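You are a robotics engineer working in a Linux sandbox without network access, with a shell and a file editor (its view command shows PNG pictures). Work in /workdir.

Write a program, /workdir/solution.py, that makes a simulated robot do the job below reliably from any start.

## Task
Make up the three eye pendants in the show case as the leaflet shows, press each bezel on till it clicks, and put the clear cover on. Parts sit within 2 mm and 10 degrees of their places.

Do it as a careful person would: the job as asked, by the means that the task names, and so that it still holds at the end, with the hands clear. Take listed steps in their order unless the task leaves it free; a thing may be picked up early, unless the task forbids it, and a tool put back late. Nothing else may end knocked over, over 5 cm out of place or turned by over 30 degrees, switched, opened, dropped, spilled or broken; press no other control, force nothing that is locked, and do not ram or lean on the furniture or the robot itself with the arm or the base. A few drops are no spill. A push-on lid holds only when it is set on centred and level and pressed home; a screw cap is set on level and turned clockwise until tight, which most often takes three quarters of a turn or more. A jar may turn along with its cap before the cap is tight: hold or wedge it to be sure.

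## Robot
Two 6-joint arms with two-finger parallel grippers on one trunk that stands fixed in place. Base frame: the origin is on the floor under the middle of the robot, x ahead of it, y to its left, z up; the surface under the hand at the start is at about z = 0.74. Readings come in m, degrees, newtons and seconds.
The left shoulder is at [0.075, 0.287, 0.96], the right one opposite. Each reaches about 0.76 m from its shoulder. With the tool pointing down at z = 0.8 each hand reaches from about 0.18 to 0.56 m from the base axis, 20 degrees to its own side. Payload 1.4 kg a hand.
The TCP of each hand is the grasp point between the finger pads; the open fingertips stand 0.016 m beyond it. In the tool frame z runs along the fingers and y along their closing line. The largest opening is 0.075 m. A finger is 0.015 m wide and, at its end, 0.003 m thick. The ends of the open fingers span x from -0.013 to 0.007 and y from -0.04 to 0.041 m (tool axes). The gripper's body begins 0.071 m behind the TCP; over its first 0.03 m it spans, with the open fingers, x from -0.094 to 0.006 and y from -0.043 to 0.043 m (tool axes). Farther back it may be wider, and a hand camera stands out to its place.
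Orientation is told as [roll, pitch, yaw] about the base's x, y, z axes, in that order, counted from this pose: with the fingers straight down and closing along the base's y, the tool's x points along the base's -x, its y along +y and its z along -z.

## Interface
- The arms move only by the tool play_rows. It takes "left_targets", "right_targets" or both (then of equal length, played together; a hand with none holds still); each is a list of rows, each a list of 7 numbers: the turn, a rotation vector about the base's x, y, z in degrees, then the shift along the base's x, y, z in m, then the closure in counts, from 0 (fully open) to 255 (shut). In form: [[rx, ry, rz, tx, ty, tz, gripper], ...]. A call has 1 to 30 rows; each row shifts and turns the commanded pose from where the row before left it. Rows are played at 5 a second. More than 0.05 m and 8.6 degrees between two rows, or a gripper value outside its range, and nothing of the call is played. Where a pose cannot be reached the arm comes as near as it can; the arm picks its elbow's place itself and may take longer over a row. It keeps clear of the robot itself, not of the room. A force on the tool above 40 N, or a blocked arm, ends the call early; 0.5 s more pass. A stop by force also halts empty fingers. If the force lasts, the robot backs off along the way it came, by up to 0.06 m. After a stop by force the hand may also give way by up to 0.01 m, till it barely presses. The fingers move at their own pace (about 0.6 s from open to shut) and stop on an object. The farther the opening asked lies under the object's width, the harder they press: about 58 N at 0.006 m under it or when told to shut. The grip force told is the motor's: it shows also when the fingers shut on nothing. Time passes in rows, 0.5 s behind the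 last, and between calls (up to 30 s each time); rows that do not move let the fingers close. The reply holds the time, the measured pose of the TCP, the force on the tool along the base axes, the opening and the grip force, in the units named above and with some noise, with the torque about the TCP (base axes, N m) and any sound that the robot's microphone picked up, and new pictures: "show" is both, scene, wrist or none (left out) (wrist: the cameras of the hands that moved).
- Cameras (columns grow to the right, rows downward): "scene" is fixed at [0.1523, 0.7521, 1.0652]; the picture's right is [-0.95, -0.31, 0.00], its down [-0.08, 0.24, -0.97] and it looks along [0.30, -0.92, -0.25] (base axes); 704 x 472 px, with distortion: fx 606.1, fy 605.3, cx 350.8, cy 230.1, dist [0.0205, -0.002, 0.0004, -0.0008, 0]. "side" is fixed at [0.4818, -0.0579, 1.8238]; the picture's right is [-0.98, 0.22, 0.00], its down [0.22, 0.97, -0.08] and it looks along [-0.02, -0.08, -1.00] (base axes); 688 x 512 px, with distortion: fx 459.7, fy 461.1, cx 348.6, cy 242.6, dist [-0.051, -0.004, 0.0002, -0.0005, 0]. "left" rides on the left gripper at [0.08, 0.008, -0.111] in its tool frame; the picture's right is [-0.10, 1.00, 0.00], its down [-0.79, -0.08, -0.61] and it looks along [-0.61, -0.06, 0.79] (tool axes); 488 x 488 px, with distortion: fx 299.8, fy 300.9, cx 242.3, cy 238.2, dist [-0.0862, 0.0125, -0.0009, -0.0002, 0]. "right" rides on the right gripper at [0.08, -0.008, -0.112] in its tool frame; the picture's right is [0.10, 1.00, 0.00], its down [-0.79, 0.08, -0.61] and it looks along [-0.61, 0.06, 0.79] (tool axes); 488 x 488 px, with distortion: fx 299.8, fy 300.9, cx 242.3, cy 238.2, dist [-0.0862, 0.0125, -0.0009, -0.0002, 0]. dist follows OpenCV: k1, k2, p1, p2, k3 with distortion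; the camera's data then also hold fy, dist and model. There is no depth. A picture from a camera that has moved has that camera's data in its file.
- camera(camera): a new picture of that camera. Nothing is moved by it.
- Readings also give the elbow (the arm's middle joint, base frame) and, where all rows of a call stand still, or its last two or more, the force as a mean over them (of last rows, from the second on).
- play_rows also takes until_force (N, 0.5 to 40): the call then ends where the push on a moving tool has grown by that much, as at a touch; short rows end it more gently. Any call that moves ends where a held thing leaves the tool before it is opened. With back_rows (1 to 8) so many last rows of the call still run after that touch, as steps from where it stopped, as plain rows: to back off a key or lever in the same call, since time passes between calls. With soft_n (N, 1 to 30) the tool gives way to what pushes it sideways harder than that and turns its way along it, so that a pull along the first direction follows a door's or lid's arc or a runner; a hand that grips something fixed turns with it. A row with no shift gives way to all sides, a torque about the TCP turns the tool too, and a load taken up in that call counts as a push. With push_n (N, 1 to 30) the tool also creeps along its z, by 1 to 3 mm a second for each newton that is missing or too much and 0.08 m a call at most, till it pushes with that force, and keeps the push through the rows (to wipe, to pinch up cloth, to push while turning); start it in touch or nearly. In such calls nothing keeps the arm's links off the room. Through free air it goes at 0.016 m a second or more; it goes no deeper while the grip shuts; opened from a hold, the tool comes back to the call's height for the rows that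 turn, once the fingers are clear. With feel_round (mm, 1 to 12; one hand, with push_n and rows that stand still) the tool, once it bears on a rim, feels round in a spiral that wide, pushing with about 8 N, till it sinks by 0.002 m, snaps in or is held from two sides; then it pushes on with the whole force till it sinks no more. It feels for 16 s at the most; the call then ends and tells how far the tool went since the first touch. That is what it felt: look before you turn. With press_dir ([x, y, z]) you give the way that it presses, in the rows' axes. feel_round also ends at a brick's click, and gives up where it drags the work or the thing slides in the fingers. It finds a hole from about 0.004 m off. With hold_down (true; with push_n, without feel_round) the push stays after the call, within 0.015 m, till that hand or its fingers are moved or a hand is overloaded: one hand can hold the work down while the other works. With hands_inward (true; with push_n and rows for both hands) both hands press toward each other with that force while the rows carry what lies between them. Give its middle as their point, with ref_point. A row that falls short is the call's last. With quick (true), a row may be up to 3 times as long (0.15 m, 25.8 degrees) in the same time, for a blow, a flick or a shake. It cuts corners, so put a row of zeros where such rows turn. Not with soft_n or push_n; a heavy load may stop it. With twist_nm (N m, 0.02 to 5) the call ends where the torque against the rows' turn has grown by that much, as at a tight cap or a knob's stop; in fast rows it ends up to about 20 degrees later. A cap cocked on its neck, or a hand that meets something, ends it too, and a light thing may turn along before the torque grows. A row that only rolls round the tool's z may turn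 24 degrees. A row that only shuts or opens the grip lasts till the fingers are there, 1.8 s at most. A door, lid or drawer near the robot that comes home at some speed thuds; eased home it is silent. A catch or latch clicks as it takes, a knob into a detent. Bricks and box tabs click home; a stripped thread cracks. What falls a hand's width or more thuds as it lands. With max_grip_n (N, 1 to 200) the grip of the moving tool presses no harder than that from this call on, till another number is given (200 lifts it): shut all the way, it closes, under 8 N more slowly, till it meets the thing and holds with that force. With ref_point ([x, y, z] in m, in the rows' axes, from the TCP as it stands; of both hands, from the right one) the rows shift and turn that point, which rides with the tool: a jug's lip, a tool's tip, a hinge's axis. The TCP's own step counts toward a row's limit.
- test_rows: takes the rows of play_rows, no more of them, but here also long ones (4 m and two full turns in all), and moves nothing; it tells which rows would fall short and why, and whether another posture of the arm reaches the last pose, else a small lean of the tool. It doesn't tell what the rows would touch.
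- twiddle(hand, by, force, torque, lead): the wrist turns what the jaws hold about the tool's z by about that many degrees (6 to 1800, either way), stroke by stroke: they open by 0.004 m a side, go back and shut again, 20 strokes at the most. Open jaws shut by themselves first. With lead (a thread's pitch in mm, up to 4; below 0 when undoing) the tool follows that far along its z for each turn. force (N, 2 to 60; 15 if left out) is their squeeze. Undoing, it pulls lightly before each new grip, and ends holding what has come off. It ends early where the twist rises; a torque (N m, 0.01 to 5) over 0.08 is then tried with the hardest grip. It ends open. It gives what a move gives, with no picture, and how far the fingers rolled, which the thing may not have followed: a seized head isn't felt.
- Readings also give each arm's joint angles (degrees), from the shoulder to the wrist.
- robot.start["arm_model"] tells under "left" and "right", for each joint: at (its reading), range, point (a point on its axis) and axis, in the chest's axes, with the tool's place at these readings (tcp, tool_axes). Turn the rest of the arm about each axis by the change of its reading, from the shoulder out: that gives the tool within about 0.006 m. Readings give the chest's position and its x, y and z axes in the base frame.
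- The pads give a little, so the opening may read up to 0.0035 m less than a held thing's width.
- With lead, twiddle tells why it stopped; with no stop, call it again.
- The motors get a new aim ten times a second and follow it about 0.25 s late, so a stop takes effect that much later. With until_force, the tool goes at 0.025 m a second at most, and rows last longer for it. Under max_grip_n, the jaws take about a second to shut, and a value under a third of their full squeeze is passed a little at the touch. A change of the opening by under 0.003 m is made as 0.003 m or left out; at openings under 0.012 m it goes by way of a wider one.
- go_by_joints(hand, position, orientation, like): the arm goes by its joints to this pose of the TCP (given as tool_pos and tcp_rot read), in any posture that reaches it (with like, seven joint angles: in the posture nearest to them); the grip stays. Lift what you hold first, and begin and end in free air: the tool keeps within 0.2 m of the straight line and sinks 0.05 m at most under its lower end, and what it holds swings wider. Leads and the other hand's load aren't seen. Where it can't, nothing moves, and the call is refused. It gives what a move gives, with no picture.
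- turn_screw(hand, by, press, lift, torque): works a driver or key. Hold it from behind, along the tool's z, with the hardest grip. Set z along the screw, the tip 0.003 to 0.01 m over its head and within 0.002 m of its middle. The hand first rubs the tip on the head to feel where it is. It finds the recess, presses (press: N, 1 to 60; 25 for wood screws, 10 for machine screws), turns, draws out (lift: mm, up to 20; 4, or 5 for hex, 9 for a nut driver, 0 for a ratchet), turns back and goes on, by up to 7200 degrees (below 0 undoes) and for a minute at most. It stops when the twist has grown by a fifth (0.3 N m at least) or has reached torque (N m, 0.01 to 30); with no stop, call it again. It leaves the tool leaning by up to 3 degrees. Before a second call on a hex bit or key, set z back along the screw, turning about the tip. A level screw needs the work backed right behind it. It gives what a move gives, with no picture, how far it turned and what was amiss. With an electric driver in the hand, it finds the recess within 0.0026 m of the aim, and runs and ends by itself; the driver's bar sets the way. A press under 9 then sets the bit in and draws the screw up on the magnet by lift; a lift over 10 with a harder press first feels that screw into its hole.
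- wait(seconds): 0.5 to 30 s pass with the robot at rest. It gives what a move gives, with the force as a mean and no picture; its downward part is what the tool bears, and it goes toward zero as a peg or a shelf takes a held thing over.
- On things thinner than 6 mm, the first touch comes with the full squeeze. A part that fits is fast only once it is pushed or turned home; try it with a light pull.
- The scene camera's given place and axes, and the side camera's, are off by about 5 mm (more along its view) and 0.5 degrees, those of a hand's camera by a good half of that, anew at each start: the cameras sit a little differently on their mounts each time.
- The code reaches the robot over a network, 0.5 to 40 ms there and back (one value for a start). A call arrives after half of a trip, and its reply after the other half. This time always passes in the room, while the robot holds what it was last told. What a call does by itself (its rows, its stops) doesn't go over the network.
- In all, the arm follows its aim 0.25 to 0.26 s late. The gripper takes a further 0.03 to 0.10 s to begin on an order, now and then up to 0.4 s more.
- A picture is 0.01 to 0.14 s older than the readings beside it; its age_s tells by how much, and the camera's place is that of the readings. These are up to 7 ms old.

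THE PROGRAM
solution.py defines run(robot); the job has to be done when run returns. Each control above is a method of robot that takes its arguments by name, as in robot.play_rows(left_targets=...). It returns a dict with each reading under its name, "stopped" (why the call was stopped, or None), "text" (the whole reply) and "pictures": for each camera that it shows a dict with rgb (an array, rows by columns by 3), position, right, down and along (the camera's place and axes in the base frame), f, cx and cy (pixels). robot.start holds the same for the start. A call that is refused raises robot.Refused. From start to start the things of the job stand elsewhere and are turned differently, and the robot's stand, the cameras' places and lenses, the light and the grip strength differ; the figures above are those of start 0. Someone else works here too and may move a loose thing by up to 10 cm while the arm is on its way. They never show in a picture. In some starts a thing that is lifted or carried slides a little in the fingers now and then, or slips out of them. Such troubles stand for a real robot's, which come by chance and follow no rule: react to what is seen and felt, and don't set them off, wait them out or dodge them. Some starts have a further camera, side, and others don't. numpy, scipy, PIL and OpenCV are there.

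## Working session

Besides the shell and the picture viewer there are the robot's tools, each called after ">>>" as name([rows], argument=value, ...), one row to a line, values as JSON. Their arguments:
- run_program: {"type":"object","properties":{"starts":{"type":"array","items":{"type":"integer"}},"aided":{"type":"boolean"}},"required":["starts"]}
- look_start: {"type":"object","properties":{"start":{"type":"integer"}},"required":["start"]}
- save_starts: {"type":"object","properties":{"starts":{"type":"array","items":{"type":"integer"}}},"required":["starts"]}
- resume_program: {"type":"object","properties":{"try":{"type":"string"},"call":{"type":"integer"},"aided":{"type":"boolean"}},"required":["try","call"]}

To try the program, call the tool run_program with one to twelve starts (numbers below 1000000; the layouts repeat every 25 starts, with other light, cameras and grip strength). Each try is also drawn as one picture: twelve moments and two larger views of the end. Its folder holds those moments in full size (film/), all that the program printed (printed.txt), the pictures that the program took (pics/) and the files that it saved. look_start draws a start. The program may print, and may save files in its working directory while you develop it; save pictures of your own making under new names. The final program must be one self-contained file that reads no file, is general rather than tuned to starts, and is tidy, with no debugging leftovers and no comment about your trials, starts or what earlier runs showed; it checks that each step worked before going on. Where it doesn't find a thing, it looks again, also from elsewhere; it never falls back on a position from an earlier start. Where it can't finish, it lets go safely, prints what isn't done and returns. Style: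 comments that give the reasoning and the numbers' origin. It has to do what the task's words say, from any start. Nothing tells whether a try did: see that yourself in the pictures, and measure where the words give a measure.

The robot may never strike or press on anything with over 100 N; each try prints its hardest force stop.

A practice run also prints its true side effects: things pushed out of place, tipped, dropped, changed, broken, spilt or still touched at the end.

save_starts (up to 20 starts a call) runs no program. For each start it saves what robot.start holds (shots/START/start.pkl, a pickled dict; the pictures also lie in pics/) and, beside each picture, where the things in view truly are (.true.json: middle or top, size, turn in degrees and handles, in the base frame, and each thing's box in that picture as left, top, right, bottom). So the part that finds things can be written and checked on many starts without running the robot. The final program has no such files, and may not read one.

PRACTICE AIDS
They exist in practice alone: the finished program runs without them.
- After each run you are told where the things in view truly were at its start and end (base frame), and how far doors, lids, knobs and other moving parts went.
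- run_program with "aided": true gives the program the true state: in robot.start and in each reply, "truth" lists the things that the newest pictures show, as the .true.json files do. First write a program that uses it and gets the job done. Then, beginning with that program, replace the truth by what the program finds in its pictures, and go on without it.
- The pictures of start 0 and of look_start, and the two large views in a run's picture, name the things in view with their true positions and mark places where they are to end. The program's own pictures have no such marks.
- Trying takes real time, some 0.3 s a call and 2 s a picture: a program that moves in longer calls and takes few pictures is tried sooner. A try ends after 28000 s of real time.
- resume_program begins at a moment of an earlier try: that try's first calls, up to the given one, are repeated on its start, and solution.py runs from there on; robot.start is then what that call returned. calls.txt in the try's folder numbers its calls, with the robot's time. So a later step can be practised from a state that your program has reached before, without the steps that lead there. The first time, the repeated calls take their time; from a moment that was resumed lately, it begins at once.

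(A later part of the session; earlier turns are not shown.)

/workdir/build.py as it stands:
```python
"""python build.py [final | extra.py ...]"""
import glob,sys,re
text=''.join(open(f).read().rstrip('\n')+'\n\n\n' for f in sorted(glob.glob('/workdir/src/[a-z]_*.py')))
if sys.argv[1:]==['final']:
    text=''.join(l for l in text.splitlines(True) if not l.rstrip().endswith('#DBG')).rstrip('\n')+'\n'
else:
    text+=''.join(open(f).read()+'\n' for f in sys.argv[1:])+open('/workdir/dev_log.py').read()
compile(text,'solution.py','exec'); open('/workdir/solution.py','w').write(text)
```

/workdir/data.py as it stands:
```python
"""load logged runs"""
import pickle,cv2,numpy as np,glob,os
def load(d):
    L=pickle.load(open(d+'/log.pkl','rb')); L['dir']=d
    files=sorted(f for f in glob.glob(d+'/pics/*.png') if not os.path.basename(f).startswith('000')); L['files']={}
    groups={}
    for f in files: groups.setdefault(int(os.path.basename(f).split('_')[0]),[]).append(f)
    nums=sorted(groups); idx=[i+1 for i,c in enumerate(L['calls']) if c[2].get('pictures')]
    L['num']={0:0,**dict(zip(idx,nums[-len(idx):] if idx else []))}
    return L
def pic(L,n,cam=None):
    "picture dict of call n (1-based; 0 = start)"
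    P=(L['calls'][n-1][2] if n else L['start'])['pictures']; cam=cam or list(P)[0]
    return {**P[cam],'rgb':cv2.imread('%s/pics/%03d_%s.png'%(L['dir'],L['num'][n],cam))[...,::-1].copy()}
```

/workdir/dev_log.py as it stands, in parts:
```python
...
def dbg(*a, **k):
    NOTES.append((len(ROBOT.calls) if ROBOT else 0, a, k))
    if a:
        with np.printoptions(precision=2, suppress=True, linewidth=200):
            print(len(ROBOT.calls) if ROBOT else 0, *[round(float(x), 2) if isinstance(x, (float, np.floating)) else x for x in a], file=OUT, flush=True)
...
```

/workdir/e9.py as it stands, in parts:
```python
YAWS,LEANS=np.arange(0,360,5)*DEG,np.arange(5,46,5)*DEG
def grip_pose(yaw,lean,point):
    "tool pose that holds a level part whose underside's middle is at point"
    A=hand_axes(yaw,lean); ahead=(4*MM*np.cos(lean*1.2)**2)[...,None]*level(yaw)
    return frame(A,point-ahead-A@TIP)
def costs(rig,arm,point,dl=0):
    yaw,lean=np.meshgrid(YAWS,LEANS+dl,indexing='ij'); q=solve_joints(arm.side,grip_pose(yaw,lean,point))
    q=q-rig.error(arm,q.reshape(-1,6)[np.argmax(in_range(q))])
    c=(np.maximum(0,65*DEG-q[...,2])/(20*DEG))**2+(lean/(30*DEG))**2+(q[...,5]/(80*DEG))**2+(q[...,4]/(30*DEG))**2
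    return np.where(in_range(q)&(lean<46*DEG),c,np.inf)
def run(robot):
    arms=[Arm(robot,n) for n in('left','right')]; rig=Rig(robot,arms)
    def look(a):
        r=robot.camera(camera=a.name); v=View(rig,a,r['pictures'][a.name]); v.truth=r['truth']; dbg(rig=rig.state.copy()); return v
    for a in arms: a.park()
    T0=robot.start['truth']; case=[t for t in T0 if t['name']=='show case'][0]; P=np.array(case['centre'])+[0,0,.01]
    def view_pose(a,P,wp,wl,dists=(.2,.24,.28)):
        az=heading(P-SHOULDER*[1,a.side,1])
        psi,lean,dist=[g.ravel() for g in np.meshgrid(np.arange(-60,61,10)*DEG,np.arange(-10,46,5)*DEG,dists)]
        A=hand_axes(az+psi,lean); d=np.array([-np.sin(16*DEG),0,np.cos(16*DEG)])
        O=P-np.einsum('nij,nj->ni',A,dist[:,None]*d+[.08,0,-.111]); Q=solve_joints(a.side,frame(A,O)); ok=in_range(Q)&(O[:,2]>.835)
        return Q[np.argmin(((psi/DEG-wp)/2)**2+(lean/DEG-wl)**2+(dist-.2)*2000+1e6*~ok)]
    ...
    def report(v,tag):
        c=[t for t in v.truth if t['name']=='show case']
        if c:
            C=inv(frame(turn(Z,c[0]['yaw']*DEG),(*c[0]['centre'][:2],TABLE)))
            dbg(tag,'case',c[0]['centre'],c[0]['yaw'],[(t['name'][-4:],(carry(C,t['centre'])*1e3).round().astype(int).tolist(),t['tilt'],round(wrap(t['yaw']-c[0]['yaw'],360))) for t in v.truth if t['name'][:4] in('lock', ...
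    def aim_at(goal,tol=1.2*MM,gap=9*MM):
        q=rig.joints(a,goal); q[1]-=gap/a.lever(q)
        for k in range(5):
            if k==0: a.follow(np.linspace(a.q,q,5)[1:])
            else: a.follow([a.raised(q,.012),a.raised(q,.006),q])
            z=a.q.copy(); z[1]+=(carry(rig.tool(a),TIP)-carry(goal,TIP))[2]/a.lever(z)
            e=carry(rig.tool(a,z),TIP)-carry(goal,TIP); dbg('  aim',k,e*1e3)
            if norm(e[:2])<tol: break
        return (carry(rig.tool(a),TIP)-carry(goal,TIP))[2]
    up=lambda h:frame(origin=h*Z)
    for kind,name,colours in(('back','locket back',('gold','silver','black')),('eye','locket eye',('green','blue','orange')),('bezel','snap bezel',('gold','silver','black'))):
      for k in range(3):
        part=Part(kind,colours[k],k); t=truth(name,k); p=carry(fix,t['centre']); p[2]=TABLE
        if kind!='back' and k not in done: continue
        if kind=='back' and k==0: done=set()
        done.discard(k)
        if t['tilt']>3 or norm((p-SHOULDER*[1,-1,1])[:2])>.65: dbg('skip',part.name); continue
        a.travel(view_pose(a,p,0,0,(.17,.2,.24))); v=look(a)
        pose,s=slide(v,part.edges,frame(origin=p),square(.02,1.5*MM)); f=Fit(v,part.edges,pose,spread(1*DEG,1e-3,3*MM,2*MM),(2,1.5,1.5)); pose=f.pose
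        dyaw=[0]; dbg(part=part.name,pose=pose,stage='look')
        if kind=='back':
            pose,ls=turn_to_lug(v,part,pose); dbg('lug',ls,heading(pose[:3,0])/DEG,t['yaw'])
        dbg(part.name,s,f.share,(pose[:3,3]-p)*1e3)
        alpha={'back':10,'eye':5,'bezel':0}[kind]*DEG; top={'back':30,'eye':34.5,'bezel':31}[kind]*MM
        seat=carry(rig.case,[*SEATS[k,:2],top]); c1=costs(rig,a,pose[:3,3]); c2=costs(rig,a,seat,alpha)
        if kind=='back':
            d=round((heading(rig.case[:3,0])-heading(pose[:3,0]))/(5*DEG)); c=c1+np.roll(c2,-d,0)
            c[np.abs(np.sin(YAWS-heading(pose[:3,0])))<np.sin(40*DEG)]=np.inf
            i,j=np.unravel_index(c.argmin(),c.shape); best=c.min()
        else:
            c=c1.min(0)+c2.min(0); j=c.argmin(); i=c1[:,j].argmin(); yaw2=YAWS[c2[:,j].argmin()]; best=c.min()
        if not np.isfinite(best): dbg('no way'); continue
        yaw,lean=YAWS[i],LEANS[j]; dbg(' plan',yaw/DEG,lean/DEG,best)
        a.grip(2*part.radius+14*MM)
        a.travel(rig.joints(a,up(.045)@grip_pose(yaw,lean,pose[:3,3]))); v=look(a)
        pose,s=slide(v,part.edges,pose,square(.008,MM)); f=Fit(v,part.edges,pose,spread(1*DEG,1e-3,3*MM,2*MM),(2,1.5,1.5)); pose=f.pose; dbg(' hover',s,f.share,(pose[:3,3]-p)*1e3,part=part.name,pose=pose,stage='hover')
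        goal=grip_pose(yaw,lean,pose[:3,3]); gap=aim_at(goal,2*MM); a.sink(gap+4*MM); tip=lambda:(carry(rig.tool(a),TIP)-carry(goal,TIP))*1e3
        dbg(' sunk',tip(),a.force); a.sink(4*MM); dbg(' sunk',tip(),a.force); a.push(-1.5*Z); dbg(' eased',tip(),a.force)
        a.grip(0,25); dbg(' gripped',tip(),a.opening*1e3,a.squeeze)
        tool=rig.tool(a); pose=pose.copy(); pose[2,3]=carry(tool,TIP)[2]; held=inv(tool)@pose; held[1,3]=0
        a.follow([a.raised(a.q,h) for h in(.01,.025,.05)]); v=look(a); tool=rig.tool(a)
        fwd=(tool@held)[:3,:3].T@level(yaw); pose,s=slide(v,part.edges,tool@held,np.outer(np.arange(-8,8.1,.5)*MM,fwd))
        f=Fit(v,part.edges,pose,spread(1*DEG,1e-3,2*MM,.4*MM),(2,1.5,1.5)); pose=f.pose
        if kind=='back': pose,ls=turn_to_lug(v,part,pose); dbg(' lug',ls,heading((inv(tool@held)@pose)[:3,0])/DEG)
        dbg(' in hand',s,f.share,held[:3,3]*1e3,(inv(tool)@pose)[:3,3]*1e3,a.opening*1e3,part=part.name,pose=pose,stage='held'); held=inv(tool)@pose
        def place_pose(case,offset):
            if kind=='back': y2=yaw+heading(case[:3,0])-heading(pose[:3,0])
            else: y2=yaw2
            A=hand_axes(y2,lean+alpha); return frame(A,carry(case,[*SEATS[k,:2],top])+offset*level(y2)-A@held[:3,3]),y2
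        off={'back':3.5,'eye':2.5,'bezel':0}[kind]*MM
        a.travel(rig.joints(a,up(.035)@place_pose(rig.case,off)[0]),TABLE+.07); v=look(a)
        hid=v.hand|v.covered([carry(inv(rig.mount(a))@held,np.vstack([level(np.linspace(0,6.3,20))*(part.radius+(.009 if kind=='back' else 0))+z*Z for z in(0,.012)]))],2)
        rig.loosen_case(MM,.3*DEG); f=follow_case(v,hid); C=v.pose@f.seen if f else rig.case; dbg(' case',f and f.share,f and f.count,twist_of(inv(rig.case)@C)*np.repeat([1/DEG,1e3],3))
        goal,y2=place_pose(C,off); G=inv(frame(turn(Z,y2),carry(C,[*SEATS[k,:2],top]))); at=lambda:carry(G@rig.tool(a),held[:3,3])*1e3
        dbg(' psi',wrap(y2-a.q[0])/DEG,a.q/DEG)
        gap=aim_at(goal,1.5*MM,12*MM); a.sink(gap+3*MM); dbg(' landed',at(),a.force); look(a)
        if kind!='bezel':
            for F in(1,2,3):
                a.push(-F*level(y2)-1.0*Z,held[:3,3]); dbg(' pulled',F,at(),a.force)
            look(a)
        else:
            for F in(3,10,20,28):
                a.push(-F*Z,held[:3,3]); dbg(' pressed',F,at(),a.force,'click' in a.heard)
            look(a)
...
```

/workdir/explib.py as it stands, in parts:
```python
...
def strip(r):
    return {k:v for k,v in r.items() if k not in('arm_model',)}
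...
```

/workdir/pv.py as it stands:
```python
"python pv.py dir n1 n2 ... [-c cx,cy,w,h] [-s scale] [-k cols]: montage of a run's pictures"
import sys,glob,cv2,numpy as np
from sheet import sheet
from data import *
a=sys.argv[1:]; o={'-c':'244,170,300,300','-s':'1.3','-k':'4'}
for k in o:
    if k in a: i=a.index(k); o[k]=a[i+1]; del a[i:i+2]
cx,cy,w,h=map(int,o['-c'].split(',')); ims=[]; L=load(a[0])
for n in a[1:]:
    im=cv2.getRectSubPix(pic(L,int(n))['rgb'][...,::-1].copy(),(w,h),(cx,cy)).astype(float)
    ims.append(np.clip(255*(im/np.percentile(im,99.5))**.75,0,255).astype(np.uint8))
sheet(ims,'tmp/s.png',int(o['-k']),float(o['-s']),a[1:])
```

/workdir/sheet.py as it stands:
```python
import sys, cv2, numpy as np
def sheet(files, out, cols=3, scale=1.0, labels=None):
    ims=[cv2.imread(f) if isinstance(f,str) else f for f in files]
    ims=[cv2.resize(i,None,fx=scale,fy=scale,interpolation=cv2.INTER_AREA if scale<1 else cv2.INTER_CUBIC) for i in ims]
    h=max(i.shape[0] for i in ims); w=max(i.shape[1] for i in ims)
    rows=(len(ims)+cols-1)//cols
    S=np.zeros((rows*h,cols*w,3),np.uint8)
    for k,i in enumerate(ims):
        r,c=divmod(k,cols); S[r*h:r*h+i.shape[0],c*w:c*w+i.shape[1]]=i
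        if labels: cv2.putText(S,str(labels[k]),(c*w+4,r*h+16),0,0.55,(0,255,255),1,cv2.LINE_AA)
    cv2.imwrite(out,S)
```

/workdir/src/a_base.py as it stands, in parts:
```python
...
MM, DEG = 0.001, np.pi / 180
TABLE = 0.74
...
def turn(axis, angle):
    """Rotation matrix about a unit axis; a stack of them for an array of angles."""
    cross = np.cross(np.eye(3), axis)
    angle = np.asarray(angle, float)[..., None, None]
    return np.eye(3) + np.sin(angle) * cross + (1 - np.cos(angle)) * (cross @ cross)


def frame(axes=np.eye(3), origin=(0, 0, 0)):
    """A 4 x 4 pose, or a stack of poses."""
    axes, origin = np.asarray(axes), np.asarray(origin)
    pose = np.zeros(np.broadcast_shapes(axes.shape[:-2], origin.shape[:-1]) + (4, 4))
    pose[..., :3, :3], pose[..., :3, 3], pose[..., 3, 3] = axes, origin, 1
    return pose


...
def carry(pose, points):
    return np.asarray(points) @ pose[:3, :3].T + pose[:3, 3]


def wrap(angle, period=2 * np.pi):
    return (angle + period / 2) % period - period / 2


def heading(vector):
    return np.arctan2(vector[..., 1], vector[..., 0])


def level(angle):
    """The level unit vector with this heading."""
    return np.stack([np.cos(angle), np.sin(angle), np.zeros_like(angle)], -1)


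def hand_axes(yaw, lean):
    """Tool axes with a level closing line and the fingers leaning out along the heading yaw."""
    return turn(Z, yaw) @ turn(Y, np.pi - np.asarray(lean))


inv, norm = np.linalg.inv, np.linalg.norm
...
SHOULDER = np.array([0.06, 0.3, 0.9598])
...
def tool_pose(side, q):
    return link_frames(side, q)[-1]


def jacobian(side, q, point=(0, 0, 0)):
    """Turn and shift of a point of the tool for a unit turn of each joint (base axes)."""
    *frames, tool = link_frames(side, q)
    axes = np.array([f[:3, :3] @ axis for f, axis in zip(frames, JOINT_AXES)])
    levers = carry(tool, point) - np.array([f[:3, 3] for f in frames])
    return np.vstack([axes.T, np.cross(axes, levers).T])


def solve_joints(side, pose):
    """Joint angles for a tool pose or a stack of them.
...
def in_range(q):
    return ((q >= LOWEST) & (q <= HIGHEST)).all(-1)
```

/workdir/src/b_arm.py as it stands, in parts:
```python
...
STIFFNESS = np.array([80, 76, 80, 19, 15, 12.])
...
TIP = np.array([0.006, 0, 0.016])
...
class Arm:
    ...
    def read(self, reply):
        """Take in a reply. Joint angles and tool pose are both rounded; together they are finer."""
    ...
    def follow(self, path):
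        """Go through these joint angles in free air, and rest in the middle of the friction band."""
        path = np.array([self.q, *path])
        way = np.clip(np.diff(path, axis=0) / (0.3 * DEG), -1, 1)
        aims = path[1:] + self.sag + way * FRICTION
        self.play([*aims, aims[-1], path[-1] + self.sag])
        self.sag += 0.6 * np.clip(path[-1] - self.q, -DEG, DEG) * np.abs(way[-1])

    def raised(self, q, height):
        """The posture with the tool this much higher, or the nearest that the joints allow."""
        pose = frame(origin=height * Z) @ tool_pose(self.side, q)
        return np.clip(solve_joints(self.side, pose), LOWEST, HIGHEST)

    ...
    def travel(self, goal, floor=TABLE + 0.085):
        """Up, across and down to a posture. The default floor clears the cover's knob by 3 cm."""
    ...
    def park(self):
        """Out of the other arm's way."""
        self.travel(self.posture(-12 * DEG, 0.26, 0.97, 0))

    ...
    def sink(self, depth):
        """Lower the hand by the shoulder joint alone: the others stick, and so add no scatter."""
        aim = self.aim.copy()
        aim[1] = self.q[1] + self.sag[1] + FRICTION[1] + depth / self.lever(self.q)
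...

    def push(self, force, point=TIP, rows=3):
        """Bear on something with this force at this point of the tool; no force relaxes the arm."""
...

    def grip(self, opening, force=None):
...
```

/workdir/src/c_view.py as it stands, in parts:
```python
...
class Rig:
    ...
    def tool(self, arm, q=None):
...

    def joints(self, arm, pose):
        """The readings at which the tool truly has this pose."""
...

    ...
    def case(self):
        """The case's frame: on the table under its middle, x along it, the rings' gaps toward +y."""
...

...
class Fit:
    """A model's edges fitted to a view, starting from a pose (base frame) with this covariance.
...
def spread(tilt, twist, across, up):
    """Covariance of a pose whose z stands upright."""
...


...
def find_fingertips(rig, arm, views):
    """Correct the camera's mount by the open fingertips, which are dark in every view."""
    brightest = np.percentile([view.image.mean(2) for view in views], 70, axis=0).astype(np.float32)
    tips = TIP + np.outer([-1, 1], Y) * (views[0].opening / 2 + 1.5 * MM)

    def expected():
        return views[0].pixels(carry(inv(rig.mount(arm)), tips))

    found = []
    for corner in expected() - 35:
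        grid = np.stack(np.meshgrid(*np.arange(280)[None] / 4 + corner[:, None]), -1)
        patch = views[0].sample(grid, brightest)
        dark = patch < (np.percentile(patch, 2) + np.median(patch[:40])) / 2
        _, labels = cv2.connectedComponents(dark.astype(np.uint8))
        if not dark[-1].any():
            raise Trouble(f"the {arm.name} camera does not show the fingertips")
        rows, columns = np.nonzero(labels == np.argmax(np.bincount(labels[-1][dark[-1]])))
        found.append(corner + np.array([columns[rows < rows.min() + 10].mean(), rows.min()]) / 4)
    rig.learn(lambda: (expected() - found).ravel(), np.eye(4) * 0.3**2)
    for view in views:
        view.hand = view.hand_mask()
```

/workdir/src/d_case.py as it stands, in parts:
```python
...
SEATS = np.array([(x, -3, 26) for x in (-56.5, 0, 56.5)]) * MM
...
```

```bash
cd /workdir
python - <<'E'
s=open('src/c_view.py').read()
s=s.replace("    tips = TIP + np.outer([-1, 1], Y) * (views[0].opening / 2 + 1.5 * MM)","    # The corner that shows stands 2.4 mm short of where the finger touches.\n    tips = TIP - 2.4 * MM * Z + np.outer([-1, 1], Y) * (views[0].opening / 2 + 1.5 * MM)")
open('src/c_view.py','w').write(s)
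s=open('e9.py').read()
s=s.replace("alpha={'back':10,'eye':5,'bezel':0}[kind]*DEG","alpha=0")
s=s.replace("a.sink(4*MM); dbg(' sunk',tip(),a.force); a.push(-1.5*Z); dbg(' eased',tip(),a.force)","pass")
s=s.replace("f=Fit(v,part.edges,pose,spread(1*DEG,1e-3,2*MM,.4*MM),(2,1.5,1.5))","f=Fit(v,part.edges,pose,spread(1*DEG,1e-3,2*MM,.15*MM),(2,1.5,1.5))")
s=s.replace("off={'back':3.5,'eye':2.5,'bezel':0}[kind]*MM","off=rng.choice([0,0,1.5,3])*MM*level(rng.uniform(0,6.28)); dbg(' offset',off*1e3)").replace("+offset*level(y2)","+offset")
s=s.replace("def run(robot):\n","def run(robot):\n    rng=np.random.default_rng(int(robot.start['left_tool_pos'][0]*1e4))\n")
s=s.replace("+(q[...,5]/(80*DEG))**2","+50*(carry(frame(),grip_pose(yaw,lean,point)[...,:3,:3]@[.08,0,-.111]+point)[...,0]<.21)+(q[...,5]/(80*DEG))**2")
s=s.replace("        if c:\n","        if c:\n            v.C=c[0]\n")
a=s.index("        gap=aim_at(goal,1.5*MM,12*MM)")
s=s[:a]+'''        gap=aim_at(goal,.9*MM,{'bezel':15}.get(kind,7)*MM); a.sink(gap+2*MM); dbg(' landed',at(),a.force); look(a); dbg(stage='landed',part=part.name,held=held)
        if kind=='bezel' and k!=1:
            for F in(3,10,20,28):
                a.push(-F*Z,held[:3,3]); dbg(' pressed',F,at(),a.force,'click' in a.heard)
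                if 'click' in a.heard: dbg(a.heard[a.heard.index('click')-80:][:160]); break
            look(a); a.push(-.5*Z); dbg(' relaxed',at(),a.force)
        a.grip(2*part.radius+6*MM); dbg(' opened',at(),a.opening*1e3)
        def check(tag):
            a.follow([a.raised(a.q,h) for h in(.01,.025,.05)]); v=look(a); dbg(stage='check',part=part.name)
            a.travel(view_pose(a,seat,0,0,(.15,.18,.2,.24))); v=look(a); dbg(stage='steep',part=part.name); report(v,tag+' '+part.name)
            c=[t for t in v.truth if t['name']=='show case'][0]; Ci=inv(frame(turn(Z,c['yaw']*DEG),(*c['centre'][:2],TABLE)))
            t=min((t for t in v.truth if t['name']==name),key=lambda t:norm(carry(Ci,t['centre'])-SEATS[k]))
            e=carry(Ci,np.array(t['centre'])-(4.5*MM*level(t['yaw']*DEG+np.pi/2) if kind=='back' else 0))-SEATS[k]
            return e,t['tilt']
        e,tilt=check('DROP')
        for n in range(3):
            if kind=='bezel' or (tilt<2 and e[2]<{'back':5.5,'eye':13}[kind]*MM): break
            a.grip(0); ztop=SEATS[k,2]+e[2]+{'back':1.5,'eye':6}[kind]*MM; u=rig.case[:3,:3]@(-e*[1,1,0]); d=norm(u); u/=d
            P=carry(rig.case,[*(SEATS[k]+e)[:2],ztop]); c2=costs(rig,a,P); i,j=np.unravel_index(c2.argmin(),c2.shape); goal=grip_pose(YAWS[i],LEANS[j],P)
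            a.travel(rig.joints(a,up(.03)@goal),TABLE+.07); gap=aim_at(goal,1.5*MM); a.sink(gap+4*MM); G=inv(frame(turn(Z,heading(u)),carry(goal,TIP))); at=lambda:carry(G@rig.tool(a),TIP)*1e3
            dbg('  on top',at(),a.force,'d',d*1e3,'dir',wrap(heading(u)-YAWS[i])/DEG,'lean',LEANS[j]/DEG); x0=at()
            for F in(1,2,3,4):
                a.push(F*u-3*Z,rows=2); dbg('  drag',F,at()-x0,a.force)
                if (at()-x0)[0]>d*1e3+3: break
            look(a); a.push(0*Z); a.follow([a.raised(a.q,.01)]); a.grip(.05); e,tilt=check('NUDGE')
        if kind=='bezel':
            a.grip(.031); P=carry(rig.case,[*SEATS[k,:2],.041]); c2=costs(rig,a,P); i,j=np.unravel_index(c2.argmin(),c2.shape); goal=grip_pose(YAWS[i],LEANS[j],P)
            a.travel(rig.joints(a,up(.03)@goal),TABLE+.07); gap=aim_at(goal,1.5*MM); a.sink(gap+4*MM); G=inv(frame(turn(Z,YAWS[i]),carry(goal,TIP))); at=lambda:carry(G@rig.tool(a),TIP)*1e3
            dbg('  on top',at(),a.force,LEANS[j]/DEG)
            for F in(5,12,20,28):
                a.push(-F*Z); dbg('  press',F,at(),a.force,'click' in a.heard)
                if 'click' in a.heard: break
            look(a); a.push(0*Z); a.follow([a.raised(a.q,.01)]); a.grip(.05); e,tilt=check('PRESS')
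        if tilt<2: done.add(k)
    a.park()
'''
s=s.replace("norm((p-SHOULDER*[1,-1,1])[:2])>.65","norm((p-SHOULDER*[1,-1,1])[:2])>.63")
open('e10.py','w').write(s)
E
python build.py e10.py
```

```text
(no output)
```

>>> run_program(starts=[6,19,23], aided=true)

```text
start 6: the program crashed; ended at 39 s after 25 calls; force stops 0; side effects: pendant back gold is still touched; picture: runs/014_start6/film.png
truly, at the start (base frame, m): show case middle [0.546, -0.124, 0.755], turned 34.0 degrees; locket back middle [0.593, -0.257, 0.744], turned 93.0 degrees; locket eye middle [0.4, 0.105, 0.746], turned 176.0 degrees; locket back middle [0.337, -0.43, 0.744], turned -168.0 degrees; locket eye middle [0.394, 0.212, 0.746], turned -58.0 degrees; locket back middle [0.378, -0.035, 0.744], turned -149.0 degrees; locket eye middle [0.414, 0.268, 0.746], turned 0.0 degrees; case cover middle [0.579, 0.082, 0.766], turned 123.0 degrees; snap bezel middle [0.422, -0.361, 0.745], turned 150.0 degrees; snap bezel middle [0.381, -0.134, 0.745], turned 126.0 degrees; snap bezel middle [0.572, -0.368, 0.745], turned 99.0 degrees; drying board middle [0.46, 0.185, 0.747], turned -90.0 degrees; clay horn middle [0.45, 0.43, 0.76], turned -90.0 degrees; clay horn middle [0.508, 0.43, 0.76], turned -90.0 degrees
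truly, at the end (base frame, m): show case middle [0.546, -0.124, 0.755], turned 34.0 degrees; locket back middle [0.519, -0.161, 0.806], turned -170.0 degrees; locket eye middle [0.4, 0.105, 0.746], turned 176.0 degrees; locket back middle [0.337, -0.43, 0.744], turned -168.0 degrees; locket eye middle [0.394, 0.212, 0.746], turned -58.0 degrees; locket back middle [0.378, -0.035, 0.744], turned -149.0 degrees; locket eye middle [0.414, 0.268, 0.746], turned 0.0 degrees; case cover middle [0.579, 0.082, 0.766], turned 123.0 degrees; snap bezel middle [0.422, -0.361, 0.745], turned 150.0 degrees; snap bezel middle [0.381, -0.134, 0.745], turned 126.0 degrees; snap bezel middle [0.572, -0.368, 0.745], turned 99.0 degrees; clay horn middle [0.45, 0.43, 0.76], turned -90.0 degrees; clay horn middle [0.508, 0.43, 0.76], turned -90.0 degrees; drying board middle [0.46, 0.185, 0.747], turned -90.0 degrees; leaflet middle [0.802, 0.015, 0.873], turned -84.0 degrees; dragon eye middle [0.45, 0.555, 0.75], turned -65.0 degrees
Traceback (most recent call last):
  File "solution.py", line 867, in run
    try: _run(ROBOT)
         ~~~~^^^^^^^
  File "solution.py", line 801, in run
    a.travel(rig.joints(a,up(.035)@place_pose(rig.case,off)[0]),TABLE+.07); v=look(a)
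    ~~~~~~~~^^^^^^^^^^^^^^^^^^^^^^^^^^^^^^^^^^^^^^^^^^^^^^^^^^^^^^^^^^^^^^
  File "solution.py", line 235, in travel
    self.follow([*up, *across, *down[-2::-1], *([goal] if down else [])])
    ~~~~~~~~~~~^^^^^^^^^^^^^^^^^^^^^^^^^^^^^^^^^^^^^^^^^^^^^^^^^^^^^^^^^^
  File "solution.py", line 210, in follow
    self.play([*aims, aims[-1], path[-1] + self.sag])
    ~~~~~~~~~^^^^^^^^^^^^^^^^^^^^^^^^^^^^^^^^^^^^^^^^
  File "solution.py", line 203, in play
    raise Trouble(f"the {self.name} arm was stopped: {reply['stopped'] or 'out of reach'}")
<run_path>.Trouble: the right arm was stopped: out of reach

start 19: the program crashed; ended at 110 s after 69 calls; force stops 0; side effects: none; picture: runs/014_start19/film.png
truly, at the start (base frame, m): show case middle [0.361, -0.162, 0.755], turned 74.0 degrees; locket back middle [0.539, -0.259, 0.744], turned -88.0 degrees; locket eye middle [0.635, 0.105, 0.746], turned -159.0 degrees; locket back middle [0.466, -0.483, 0.744], turned -101.0 degrees; locket eye middle [0.345, 0.029, 0.752], turned -172.0 degrees; locket back middle [0.351, 0.009, 0.744], turned 14.0 degrees; locket eye middle [0.386, 0.181, 0.746], turned -32.0 degrees; case cover middle [0.548, 0.142, 0.766], turned 95.0 degrees; snap bezel middle [0.555, -0.049, 0.745], turned -85.0 degrees; snap bezel middle [0.505, -0.364, 0.745], turned 73.0 degrees; snap bezel middle [0.492, -0.159, 0.745], turned 131.0 degrees; dragon eye middle [0.45, 0.455, 0.75], turned -65.0 degrees; clay horn middle [0.45, 0.33, 0.76], turned -90.0 degrees; clay horn middle [0.508, 0.33, 0.76], turned -90.0 degrees; clay eyelid middle [0.533, 0.433, 0.757], turned -94.0 degrees; drying board middle [0.46, 0.085, 0.747], turned -90.0 degrees
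truly, at the end (base frame, m): show case middle [0.361, -0.162, 0.755], turned 74.0 degrees; locket back middle [0.344, -0.215, 0.77], turned 72.0 degrees; locket eye middle [0.635, 0.105, 0.746], turned -159.0 degrees; locket back middle [0.359, -0.162, 0.77], turned 75.0 degrees; locket eye middle [0.301, 0.019, 0.747], turned 61.0 degrees; locket back middle [0.326, -0.005, 0.744], turned 75.0 degrees; locket eye middle [0.386, 0.181, 0.746], turned -32.0 degrees; case cover middle [0.548, 0.142, 0.766], turned 95.0 degrees; snap bezel middle [0.555, -0.049, 0.745], turned -85.0 degrees; snap bezel middle [0.505, -0.364, 0.745], turned 73.0 degrees; snap bezel middle [0.492, -0.159, 0.745], turned 131.0 degrees; clay horn middle [0.45, 0.33, 0.76], turned -90.0 degrees; drying board middle [0.46, 0.085, 0.747], turned -90.0 degrees; dragon eye middle [0.45, 0.455, 0.75], turned -65.0 degrees; clay horn middle [0.508, 0.33, 0.76], turned -90.0 degrees; clay eyelid middle [0.533, 0.433, 0.757], turned -94.0 degrees
Traceback (most recent call last):
  File "solution.py", line 867, in run
    try: _run(ROBOT)
         ~~~~^^^^^^^
  File "solution.py", line 801, in run
    a.travel(rig.joints(a,up(.035)@place_pose(rig.case,off)[0]),TABLE+.07); v=look(a)
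    ~~~~~~~~^^^^^^^^^^^^^^^^^^^^^^^^^^^^^^^^^^^^^^^^^^^^^^^^^^^^^^^^^^^^^^
  File "solution.py", line 235, in travel
    self.follow([*up, *across, *down[-2::-1], *([goal] if down else [])])
    ~~~~~~~~~~~^^^^^^^^^^^^^^^^^^^^^^^^^^^^^^^^^^^^^^^^^^^^^^^^^^^^^^^^^^
  File "solution.py", line 210, in follow
    self.play([*aims, aims[-1], path[-1] + self.sag])
    ~~~~~~~~~^^^^^^^^^^^^^^^^^^^^^^^^^^^^^^^^^^^^^^^^
  File "solution.py", line 203, in play
    raise Trouble(f"the {self.name} arm was stopped: {reply['stopped'] or 'out of reach'}")
<run_path>.Trouble: the right arm was stopped: out of reach

start 23: the program crashed; ended at 236 s after 183 calls; force stops 0; side effects: pendant bezel gold is still touched; picture: runs/014_start23/film.png
truly, at the start (base frame, m): show case middle [0.556, -0.166, 0.755], turned -85.0 degrees; locket back middle [0.6, -0.461, 0.744], turned -101.0 degrees; locket eye middle [0.422, 0.029, 0.746], turned -88.0 degrees; locket back middle [0.395, -0.55, 0.744], turned -69.0 degrees; locket eye middle [0.453, 0.172, 0.746], turned 44.0 degrees; locket back middle [0.396, -0.342, 0.744], turned -72.0 degrees; locket eye middle [0.497, -0.027, 0.76], turned -177.0 degrees; case cover middle [0.667, 0.139, 0.766], turned -103.0 degrees; snap bezel middle [0.671, -0.266, 0.745], turned 125.0 degrees; snap bezel middle [0.498, -0.313, 0.745], turned -84.0 degrees; snap bezel middle [0.426, -0.113, 0.745], turned 179.0 degrees; drying board middle [0.508, 0.038, 0.747], turned -89.0 degrees; clay horn middle [0.5, 0.28, 0.76], turned -90.0 degrees; clay horn middle [0.558, 0.28, 0.76], turned -90.0 degrees; clay horn middle [0.616, 0.28, 0.76], turned -90.0 degrees; dragon eye middle [0.5, 0.405, 0.75], turned -65.0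 degrees
truly, at the end (base frame, m): show case middle [0.556, -0.166, 0.755], turned -85.0 degrees; locket back middle [0.554, -0.11, 0.77], turned -88.0 degrees; locket eye middle [0.549, -0.11, 0.778], turned -106.0 degrees; locket back middle [0.558, -0.166, 0.77], turned -86.0 degrees; locket eye middle [0.553, -0.167, 0.778], turned 13.0 degrees; locket back middle [0.562, -0.221, 0.77], turned -82.0 degrees; locket eye middle [0.497, -0.027, 0.76], turned -177.0 degrees; case cover middle [0.667, 0.139, 0.766], turned -103.0 degrees; snap bezel middle [0.549, -0.11, 0.777], turned 148.0 degrees; snap bezel middle [0.498, -0.313, 0.745], turned -84.0 degrees; snap bezel middle [0.426, -0.113, 0.745], turned 179.0 degrees; drying board middle [0.508, 0.038, 0.747], turned -89.0 degrees; dragon eye middle [0.5, 0.405, 0.75], turned -65.0 degrees; clay horn middle [0.5, 0.28, 0.76], turned -90.0 degrees; clay horn middle [0.558, 0.28, 0.76], turned -90.0 degrees; leaflet middle [0.838, -0.288, 0.873], turned -91.0 degrees
Traceback (most recent call last):
  File "solution.py", line 867, in run
    try: _run(ROBOT)
         ~~~~^^^^^^^
  File "solution.py", line 809, in run
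    a.push(-F*Z,held[:3,3]); dbg(' pressed',F,at(),a.force,'click' in a.heard)
    ~~~~~~^^^^^^^^^^^^^^^^^
  File "solution.py", line 261, in push
    self.play([*np.linspace(self.aim, aim, rows + 1)[1:], aim])
    ~~~~~~~~~^^^^^^^^^^^^^^^^^^^^^^^^^^^^^^^^^^^^^^^^^^^^^^^^^^
  File "solution.py", line 203, in play
    raise Trouble(f"the {self.name} arm was stopped: {reply['stopped'] or 'out of reach'}")
<run_path>.Trouble: the right arm was stopped: stopped in row 4 (right hand): the arm was blocked (hand on something outside); the commanded pose is now the measured one
```

```bash
cd /workdir; cat > why.py <<'E'
import sys
from data import *
for d in sys.argv[1:]:
    L=load(d)
    for n,(name,k,r) in enumerate(L['calls'],1):
        t=[l for l in r['text'].split('\n') if not l.startswith(('time','left_','right_','chest','right joints','left joints','picture','The right','The left')) and l.strip()]
        if t and name!='camera': h='left' if 'left_targets' in k else 'right'; print(d[-7:],n,' | '.join(t)[:330],r.get(h+'_joint angles'),r.get(h+'_tool_pos'),r.get(h+'_wrist_force'))
E
python why.py runs/014_* | tail -12; for n in 19 23; do cut -c1-200 runs/014_start$n/out.txt | grep -v " aim\|eased\|lug\|hover\|psi\|gripped\|opened" | sed 's/case \[.*\] -*[0-9.]* \[/[/'; done
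```

```text
start19 69 right hand out of reach, approached as far as the arm can: row 28 (row 28: joint 6 at its end (1 is at the shoulder); short by 0.005 m and 7.0 degrees) [33.1, 27.4, 0.0, 106.7, 51.7, 91.7, -117.3] [0.3816, -0.1433, 0.8272] [1.1, 1.1, -0.7]
start23 183 stops so far: 1 | stopped in row 4 (right hand): the arm was blocked (hand on something outside); the commanded pose is now the measured one [21.7, 44.9, 0.0, 93.3, 5.0, 89.4, -2.7] [0.5461, -0.1073, 0.7854] [-0.4, -0.9, 3.2]
_start6 25 right hand out of reach, approached as far as the arm can: row 19 (row 19: joint 4, 6 at its end (1 is at the shoulder); short by 0.017 m and 5.0 degrees) [13.8, 65.8, 0.0, 39.7, 86.6, 67.5, -115.6] [0.5199, -0.1593, 0.8189] [-2.1, -0.6, 0.1]
16 gold back 0.84 1.0 [-4.67 -0.81 -1.31]
16  plan 315.0 5.0 1.99
21  sunk [-0.13  1.5  -0.31] [-1.9  0.   3.3]
24  in hand 0.67 0.97 [ 0.4   0.   16.48] [-0.    0.31 16.49] 37.5
24  offset [-0.  0.  0.]
26  case 0.94 160 [ 0.01 -0.07  0.14  0.85  0.34  0.27]
29  landed [-1.07  0.39 -0.52] [0.3 0.1 2. ]
35 DROP gold back [('back', [-56, 2, 30], 0, -2)]
37 silver back 0.72 0.83 [-3.56  0.15 -0.22]
37  plan 300.0 5.0 1.39
42  sunk [ 0.96  1.24 -0.51] [-1.6  0.4  2.8]
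45  in hand 0.36 0.55 [ 0.9   0.   16.45] [-0.18  0.23 16.56] 37.8
45  offset [ 3.   -0.17  0.  ]
48  case 0.83 218 [ 0.11 -0.05  0.06  0.33  0.36  0.4 ]
51  landed [-1.34 -2.31 -0.51] [-0.5 -0.6  3.2]
57 DROP silver back [('back', [-56, 2, 30], 0, -2), ('back', [-1, 2, 30], 0, 1)]
59 black back 0.79 0.88 [-2.01 -2.78  0.94]
59  plan 10.0 5.0 0.29
65  sunk [2.49 5.1  4.05] [-0.8 -0.9  3.8]
68  in hand 0.02 0.0 [ 4.27  0.   16.16] [-2.2  -0.01 16.75] 0.0
68  offset [1.46 0.35 0.  ]
69 cpu 1.65
16 gold back 0.9 0.98 [-3.66 -2.19 -0.86]
16  plan 355.0 25.0 1.62
21  sunk [ 0.12  0.3  -0.6 ] [-4.1  2.4  3.6]
24  in hand 0.76 1.0 [ 3.63  0.   17.1 ] [ 2.68  0.48 17.53] 37.7
24  offset [ 0.28 -2.99  0.  ]
26  case 0.94 282 [ 0.06  0.28  0.01 -0.48  0.66  1.03]
29  landed [ 0.1  -3.28 -0.49] [-3.2 -1.1  1.9]
35 DROP gold back [('back', [-52, 1, 33], 9, -5)]
39   on top [ 2.02 -1.22  1.76] [-0.7 -0.3  1.2] d 4.07 dir 57.06 lean 20.0
40   drag 1 [ 5.42  1.57 -1.95] [-0.6 -0.5  0.7]
41   drag 2 [ 7.57  2.52 -3.01] [-0.1 -1.   2.4]
49 NUDGE gold back [('back', [-56, 2, 30], 0, -4)]
51 silver back 0.73 0.67 [-5.76 -6.39  0.4 ]
51  plan 5.0 15.0 1.17
56  sunk [-0.1   1.05 -1.16] [-1.6  0.7  4.3]
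59  in hand 0.43 0.65 [ 2.98  0.   16.8 ] [ 0.87  0.94 17.38] 37.8
59  offset [-0. -0.  0.]
61  case 0.87 276 [ 0.18  0.05  0.06 -0.26  0.23  0.51]
63  landed [ 0.07  0.91 -0.2 ] [-1.9 -0.5  3.5]
69 DROP silver back [('back', [-56, 2, 30], 0, -4), ('back', [-1, 1, 30], 0, 1)]
71 black back 0.89 0.96 [-2.59 -3.9   0.44]
71  plan 10.0 15.0 0.63
76  sunk [-1.8   0.89 -0.56] [-1.6  1.   4.1]
79  in hand 0.69 0.92 [ 0.9   0.   17.34] [ 0.19  0.43 17.52] 37.4
79  offset [ 1.14 -0.97  0.  ]
81  case 0.79 263 [ 0.21 -0.05  0.03 -0.38  0.16  0.04]
84  landed [ 0.73 -1.36 -0.34] [-1.6  0.5  1.6]
90 DROP black back [('back', [-56, 2, 30], 0, -4), ('back', [-1, 1, 30], 0, 1), ('back', [55, 1, 30], 0, 3)]
92 green eye 0.88 0.79 [-0.67  3.13  1.49]
92  plan 45.0 20.0 0.9
97  sunk [-0.06  0.37  0.89] [-1.7 -2.2  4.9]
100  in hand 0.79 0.81 [ 3.17  0.   17.02] [ 4.11  0.23 16.68] 28.9
100  offset [ 0. -0.  0.]
102  case 0.73 281 [ 1.13  0.3  -0.   -0.07  1.43  0.45]
104  landed [ 0.26 -0.45  0.75] [-1.6 -1.4  0.8]
110 DROP green eye [('back', [-56, 2, 30], 0, -4), (' eye', [-56, -2, 38], 0, -23), ('back', [-1, 1, 30], 0, 1), ('back', [55, 1, 30], 0, 3)]
112 blue eye 0.86 0.68 [1.89 7.3  0.85]
112  plan 50.0 40.0 3.67
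117  sunk [0.92 0.59 2.57] [-2.2 -4.5  4.4]
120  in hand 0.48 0.42 [ 5.99  0.   16.  ] [11.93 -0.13 10.93] 28.7
120  offset [-0.25  2.99  0.  ]
122  case None None [ 0.  0. -0.  0.  0.  0.]
128  landed [1.12 3.83 0.42] [-1.6  0.   2.2]
134 DROP blue eye [('back', [-56, 2, 30], 0, -4), (' eye', [-56, -2, 38], 0, -23), ('back', [0, 2, 30], 0, 0), (' eye', [-3, -2, 40], 7, 98), ('back', [55, 1, 30], 0,
138   on top [ 1.28 -0.09 -0.58] [ 0.3 -0.4  2.7] d 3.41 dir -126.47 lean 15.0
139   drag 1 [ 2.3   0.96 -0.49] [2.7 0.9 6.1]
140   drag 2 [ 2.95  1.24 -0.8 ] [0.4 2.3 5.4]
141   drag 3 [21.56 -0.62 -8.45] [1. 0. 1.]
149 NUDGE blue eye [('back', [-56, 2, 30], 0, -4), (' eye', [-56, -2, 38], 0, -23), ('back', [-1, 1, 30], 0, -1), (' eye', [-4, -3, 40], 8, 96), ('back', [55, 1, 30],
153   on top [-0.24 -1.61 -0.6 ] [0.5 0.1 1.4] d 4.26 dir -109.45 lean 15.0
154   drag 1 [ 2.28  0.25 -0.69] [3.  1.7 6.7]
155   drag 2 [ 3.12  0.37 -0.87] [0.9 3.  7.5]
156   drag 3 [11.05  0.16 -2.83] [1.3 1.8 3.4]
164 NUDGE blue eye [('back', [-56, 2, 30], 0, -4), (' eye', [-56, -2, 38], 0, -23), ('back', [0, 2, 30], 0, -1), (' eye', [1, -3, 38], 0, 98), ('back', [55, 1, 30], 0
164 skip orange eye
166 gold bezel 0.85 0.9 [-1.57  0.78 -2.66]
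166  plan 5.0 35.0 3.04
171  sunk [-0.46  0.59  0.77] [-4.  -0.8  3.1]
174  in hand 0.62 0.65 [ 4.02  0.   17.4 ] [ 5.27  0.29 16.57] 39.6
174  offset [-0.  0.  0.]
176  case None None [ 0.  0. -0.  0.  0.  0.]
178  landed [ 1.17 -0.24  2.1 ] [-1.3  0.2  1.2]
180  pressed 3 [0.66 0.35 1.63] [0.6 1.1 6. ] False
181  pressed 10 [ 0.2   1.58 -0.39] [-1.2  0.5  9.2] False
182  pressed 20 [-1.87  2.77 -5.28] [-4.6 -2.1 22.9] False
183 cpu 3.02
```

```bash
cd /workdir
python pv.py runs/014_start23 33 35 47 49 108 110 129 132 134 174 176 179 -c 244,150,300,300; python - <<'E'
import sys; sys.path.insert(0,'/workdir')
from dev import *
L=load('/workdir/runs/014_start23'); R=np.zeros(7)
for c in L['calls'][-4:]:
    R+=np.sum(c[1]['right_targets'],0); print(R[:6]*[1,1,1,1e3,1e3,1e3],c[2]['right_joint angles'],c[2]['right_wrist_force'],c[2]['right_moment'],c[2]['right_gripper_width'],c[2]['time'])
E
```

```text
[ -1.12   2.84  -0.05 -13.38  -5.42 -14.1 ] [21.6, 45.1, 0.0, 91.4, 8.4, 89.9, -2.9] [0.6, 1.1, 6.0] [-0.04, 0.08, -0.01] 0.0396 231.5
[ -3.54   9.05  -0.03 -42.02 -15.99 -46.73] [21.8, 45.3, 0.0, 91.6, 8.1, 89.8, -2.9] [-1.2, 0.5, 9.2] [-0.01, 0.01, -0.02] 0.0396 232.8
[ -6.86  17.8    0.04 -86.54 -32.44 -88.1 ] [21.8, 45.6, 0.0, 92.3, 7.3, 89.6, -2.8] [-4.6, -2.1, 22.9] [0.15, 0.05, 0.06] 0.0395 234.1
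[  -9.48   24.78   -0.03 -126.13  -47.55 -117.47] [21.7, 44.9, 0.0, 93.3, 5.0, 89.4, -2.7] [-0.4, -0.9, 3.2] [0.0, 0.01, 0.01] 0.0395 235.7
```

View /workdir/tmp/s.png

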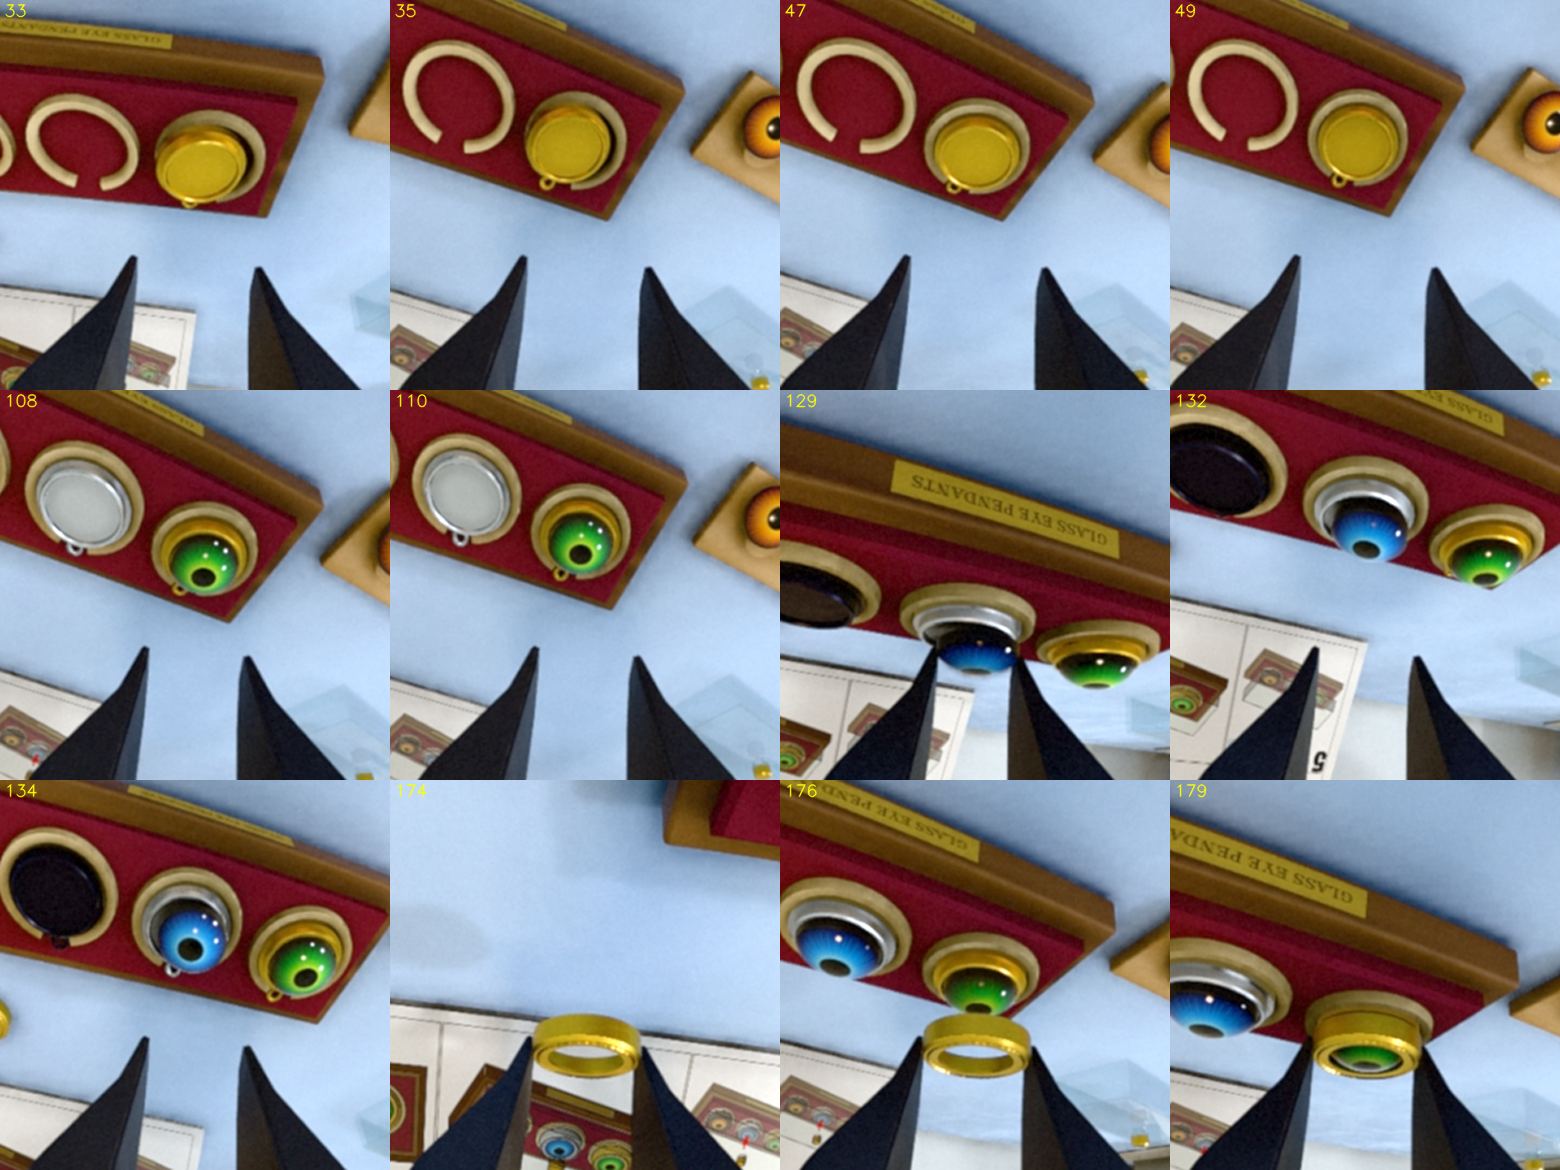

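```bash
cd /workdir; python - <<'E'
from dev import *
for r,lean in((.3,5),(.4,5),(.46,5),(.46,15),(.52,15),(.52,25),(.57,25),(.57,35),(.62,35),(.62,42)):
    A=hand_axes(0.,lean*DEG); q=solve_joints(1,frame(A,np.array([.06+r,.3,.78])-A@TIP)); J=jacobian(1,q,TIP)[3:]; o=[]
    for k in(0,.2,.4,.6):
        w=J.T@(25*np.array([k,0,-1]))/STIFFNESS; o.append('%3d/%2d'%(norm((tool_pose(1,q+w)-tool_pose(1,q))[:3,3])*1e3,abs(w[1:4].sum())/DEG))
    print(r,lean,(q[1:4]/DEG).round(),*o)
s=open('e10.py').read()
s=s.replace("for F in(3,10,20,28):","for F in(3,8,12,16,20,24,28,32):").replace("for F in(5,12,20,28):","for F in(3,8,12,16,20,24,28,32):")
s=s.replace("if kind=='bezel' and k!=1:","if kind=='bezel' and rng.random()<.4:").replace("rng.choice([0,0,1.5,3])","rng.choice([0,0,1.5])")
s=s.replace("return np.where(in_range(q)&","return np.where(in_range(q)&(np.abs(q[...,5])<100*DEG)&(q[...,3]<75*DEG)&").replace("[...,0]<.21)","[...,0]<.2)")
s=s.replace("a.push(-F*Z,held[:3,3]);","press(F,held[:3,3]);").replace("a.push(-F*Z);","press(F,TIP);")
s=s.replace("    up=lambda h","""    def press(F,point):
        try: a.push(F*(.25*level(a.q[0])-Z),point,2)
        except Trouble as t: dbg('STOP',str(t)[-120:])
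        dbg('     wind',norm((tool_pose(a.side,a.aim)-tool_pose(a.side,a.q))[:3,3])*1e3)
    up=lambda h""")
s=s.replace("if not np.isfinite(best)","if best>20").replace("if t['tilt']>3 or","if t['tilt']>3 or any(0<norm(np.subtract(t['centre'],o['centre']))<.04 for o in T0) or")
open('e10.py','w').write(s)
E
python build.py e10.py
```

```text
0.3 5 [ 25. 118.  32.]  45/ 6  29/ 0  37/ 5  60/12
0.4 5 [43. 87. 45.]  69/ 8  54/ 2  49/ 3  57/ 9
0.46 5 [58. 60. 57.]  87/10  73/ 4  64/ 1  64/ 7
0.46 15 [46. 81. 37.]  98/14  77/ 8  59/ 2  51/ 3
0.52 15 [62. 51. 51.] 117/15  98/ 9  81/ 4  69/ 1
0.52 25 [50. 76. 29.] 133/19 109/13  85/ 7  65/ 2
0.57 25 [64. 49. 42.] 149/20 127/15 106/ 9  86/ 4
0.57 35 [53. 73. 18.] 168/24 142/18 117/13  92/ 7
0.62 35 [68. 45. 32.] 185/25 162/20 139/15 116/ 9
0.62 42 [60. 64. 14.] 199/28 174/22 149/17 123/12
```

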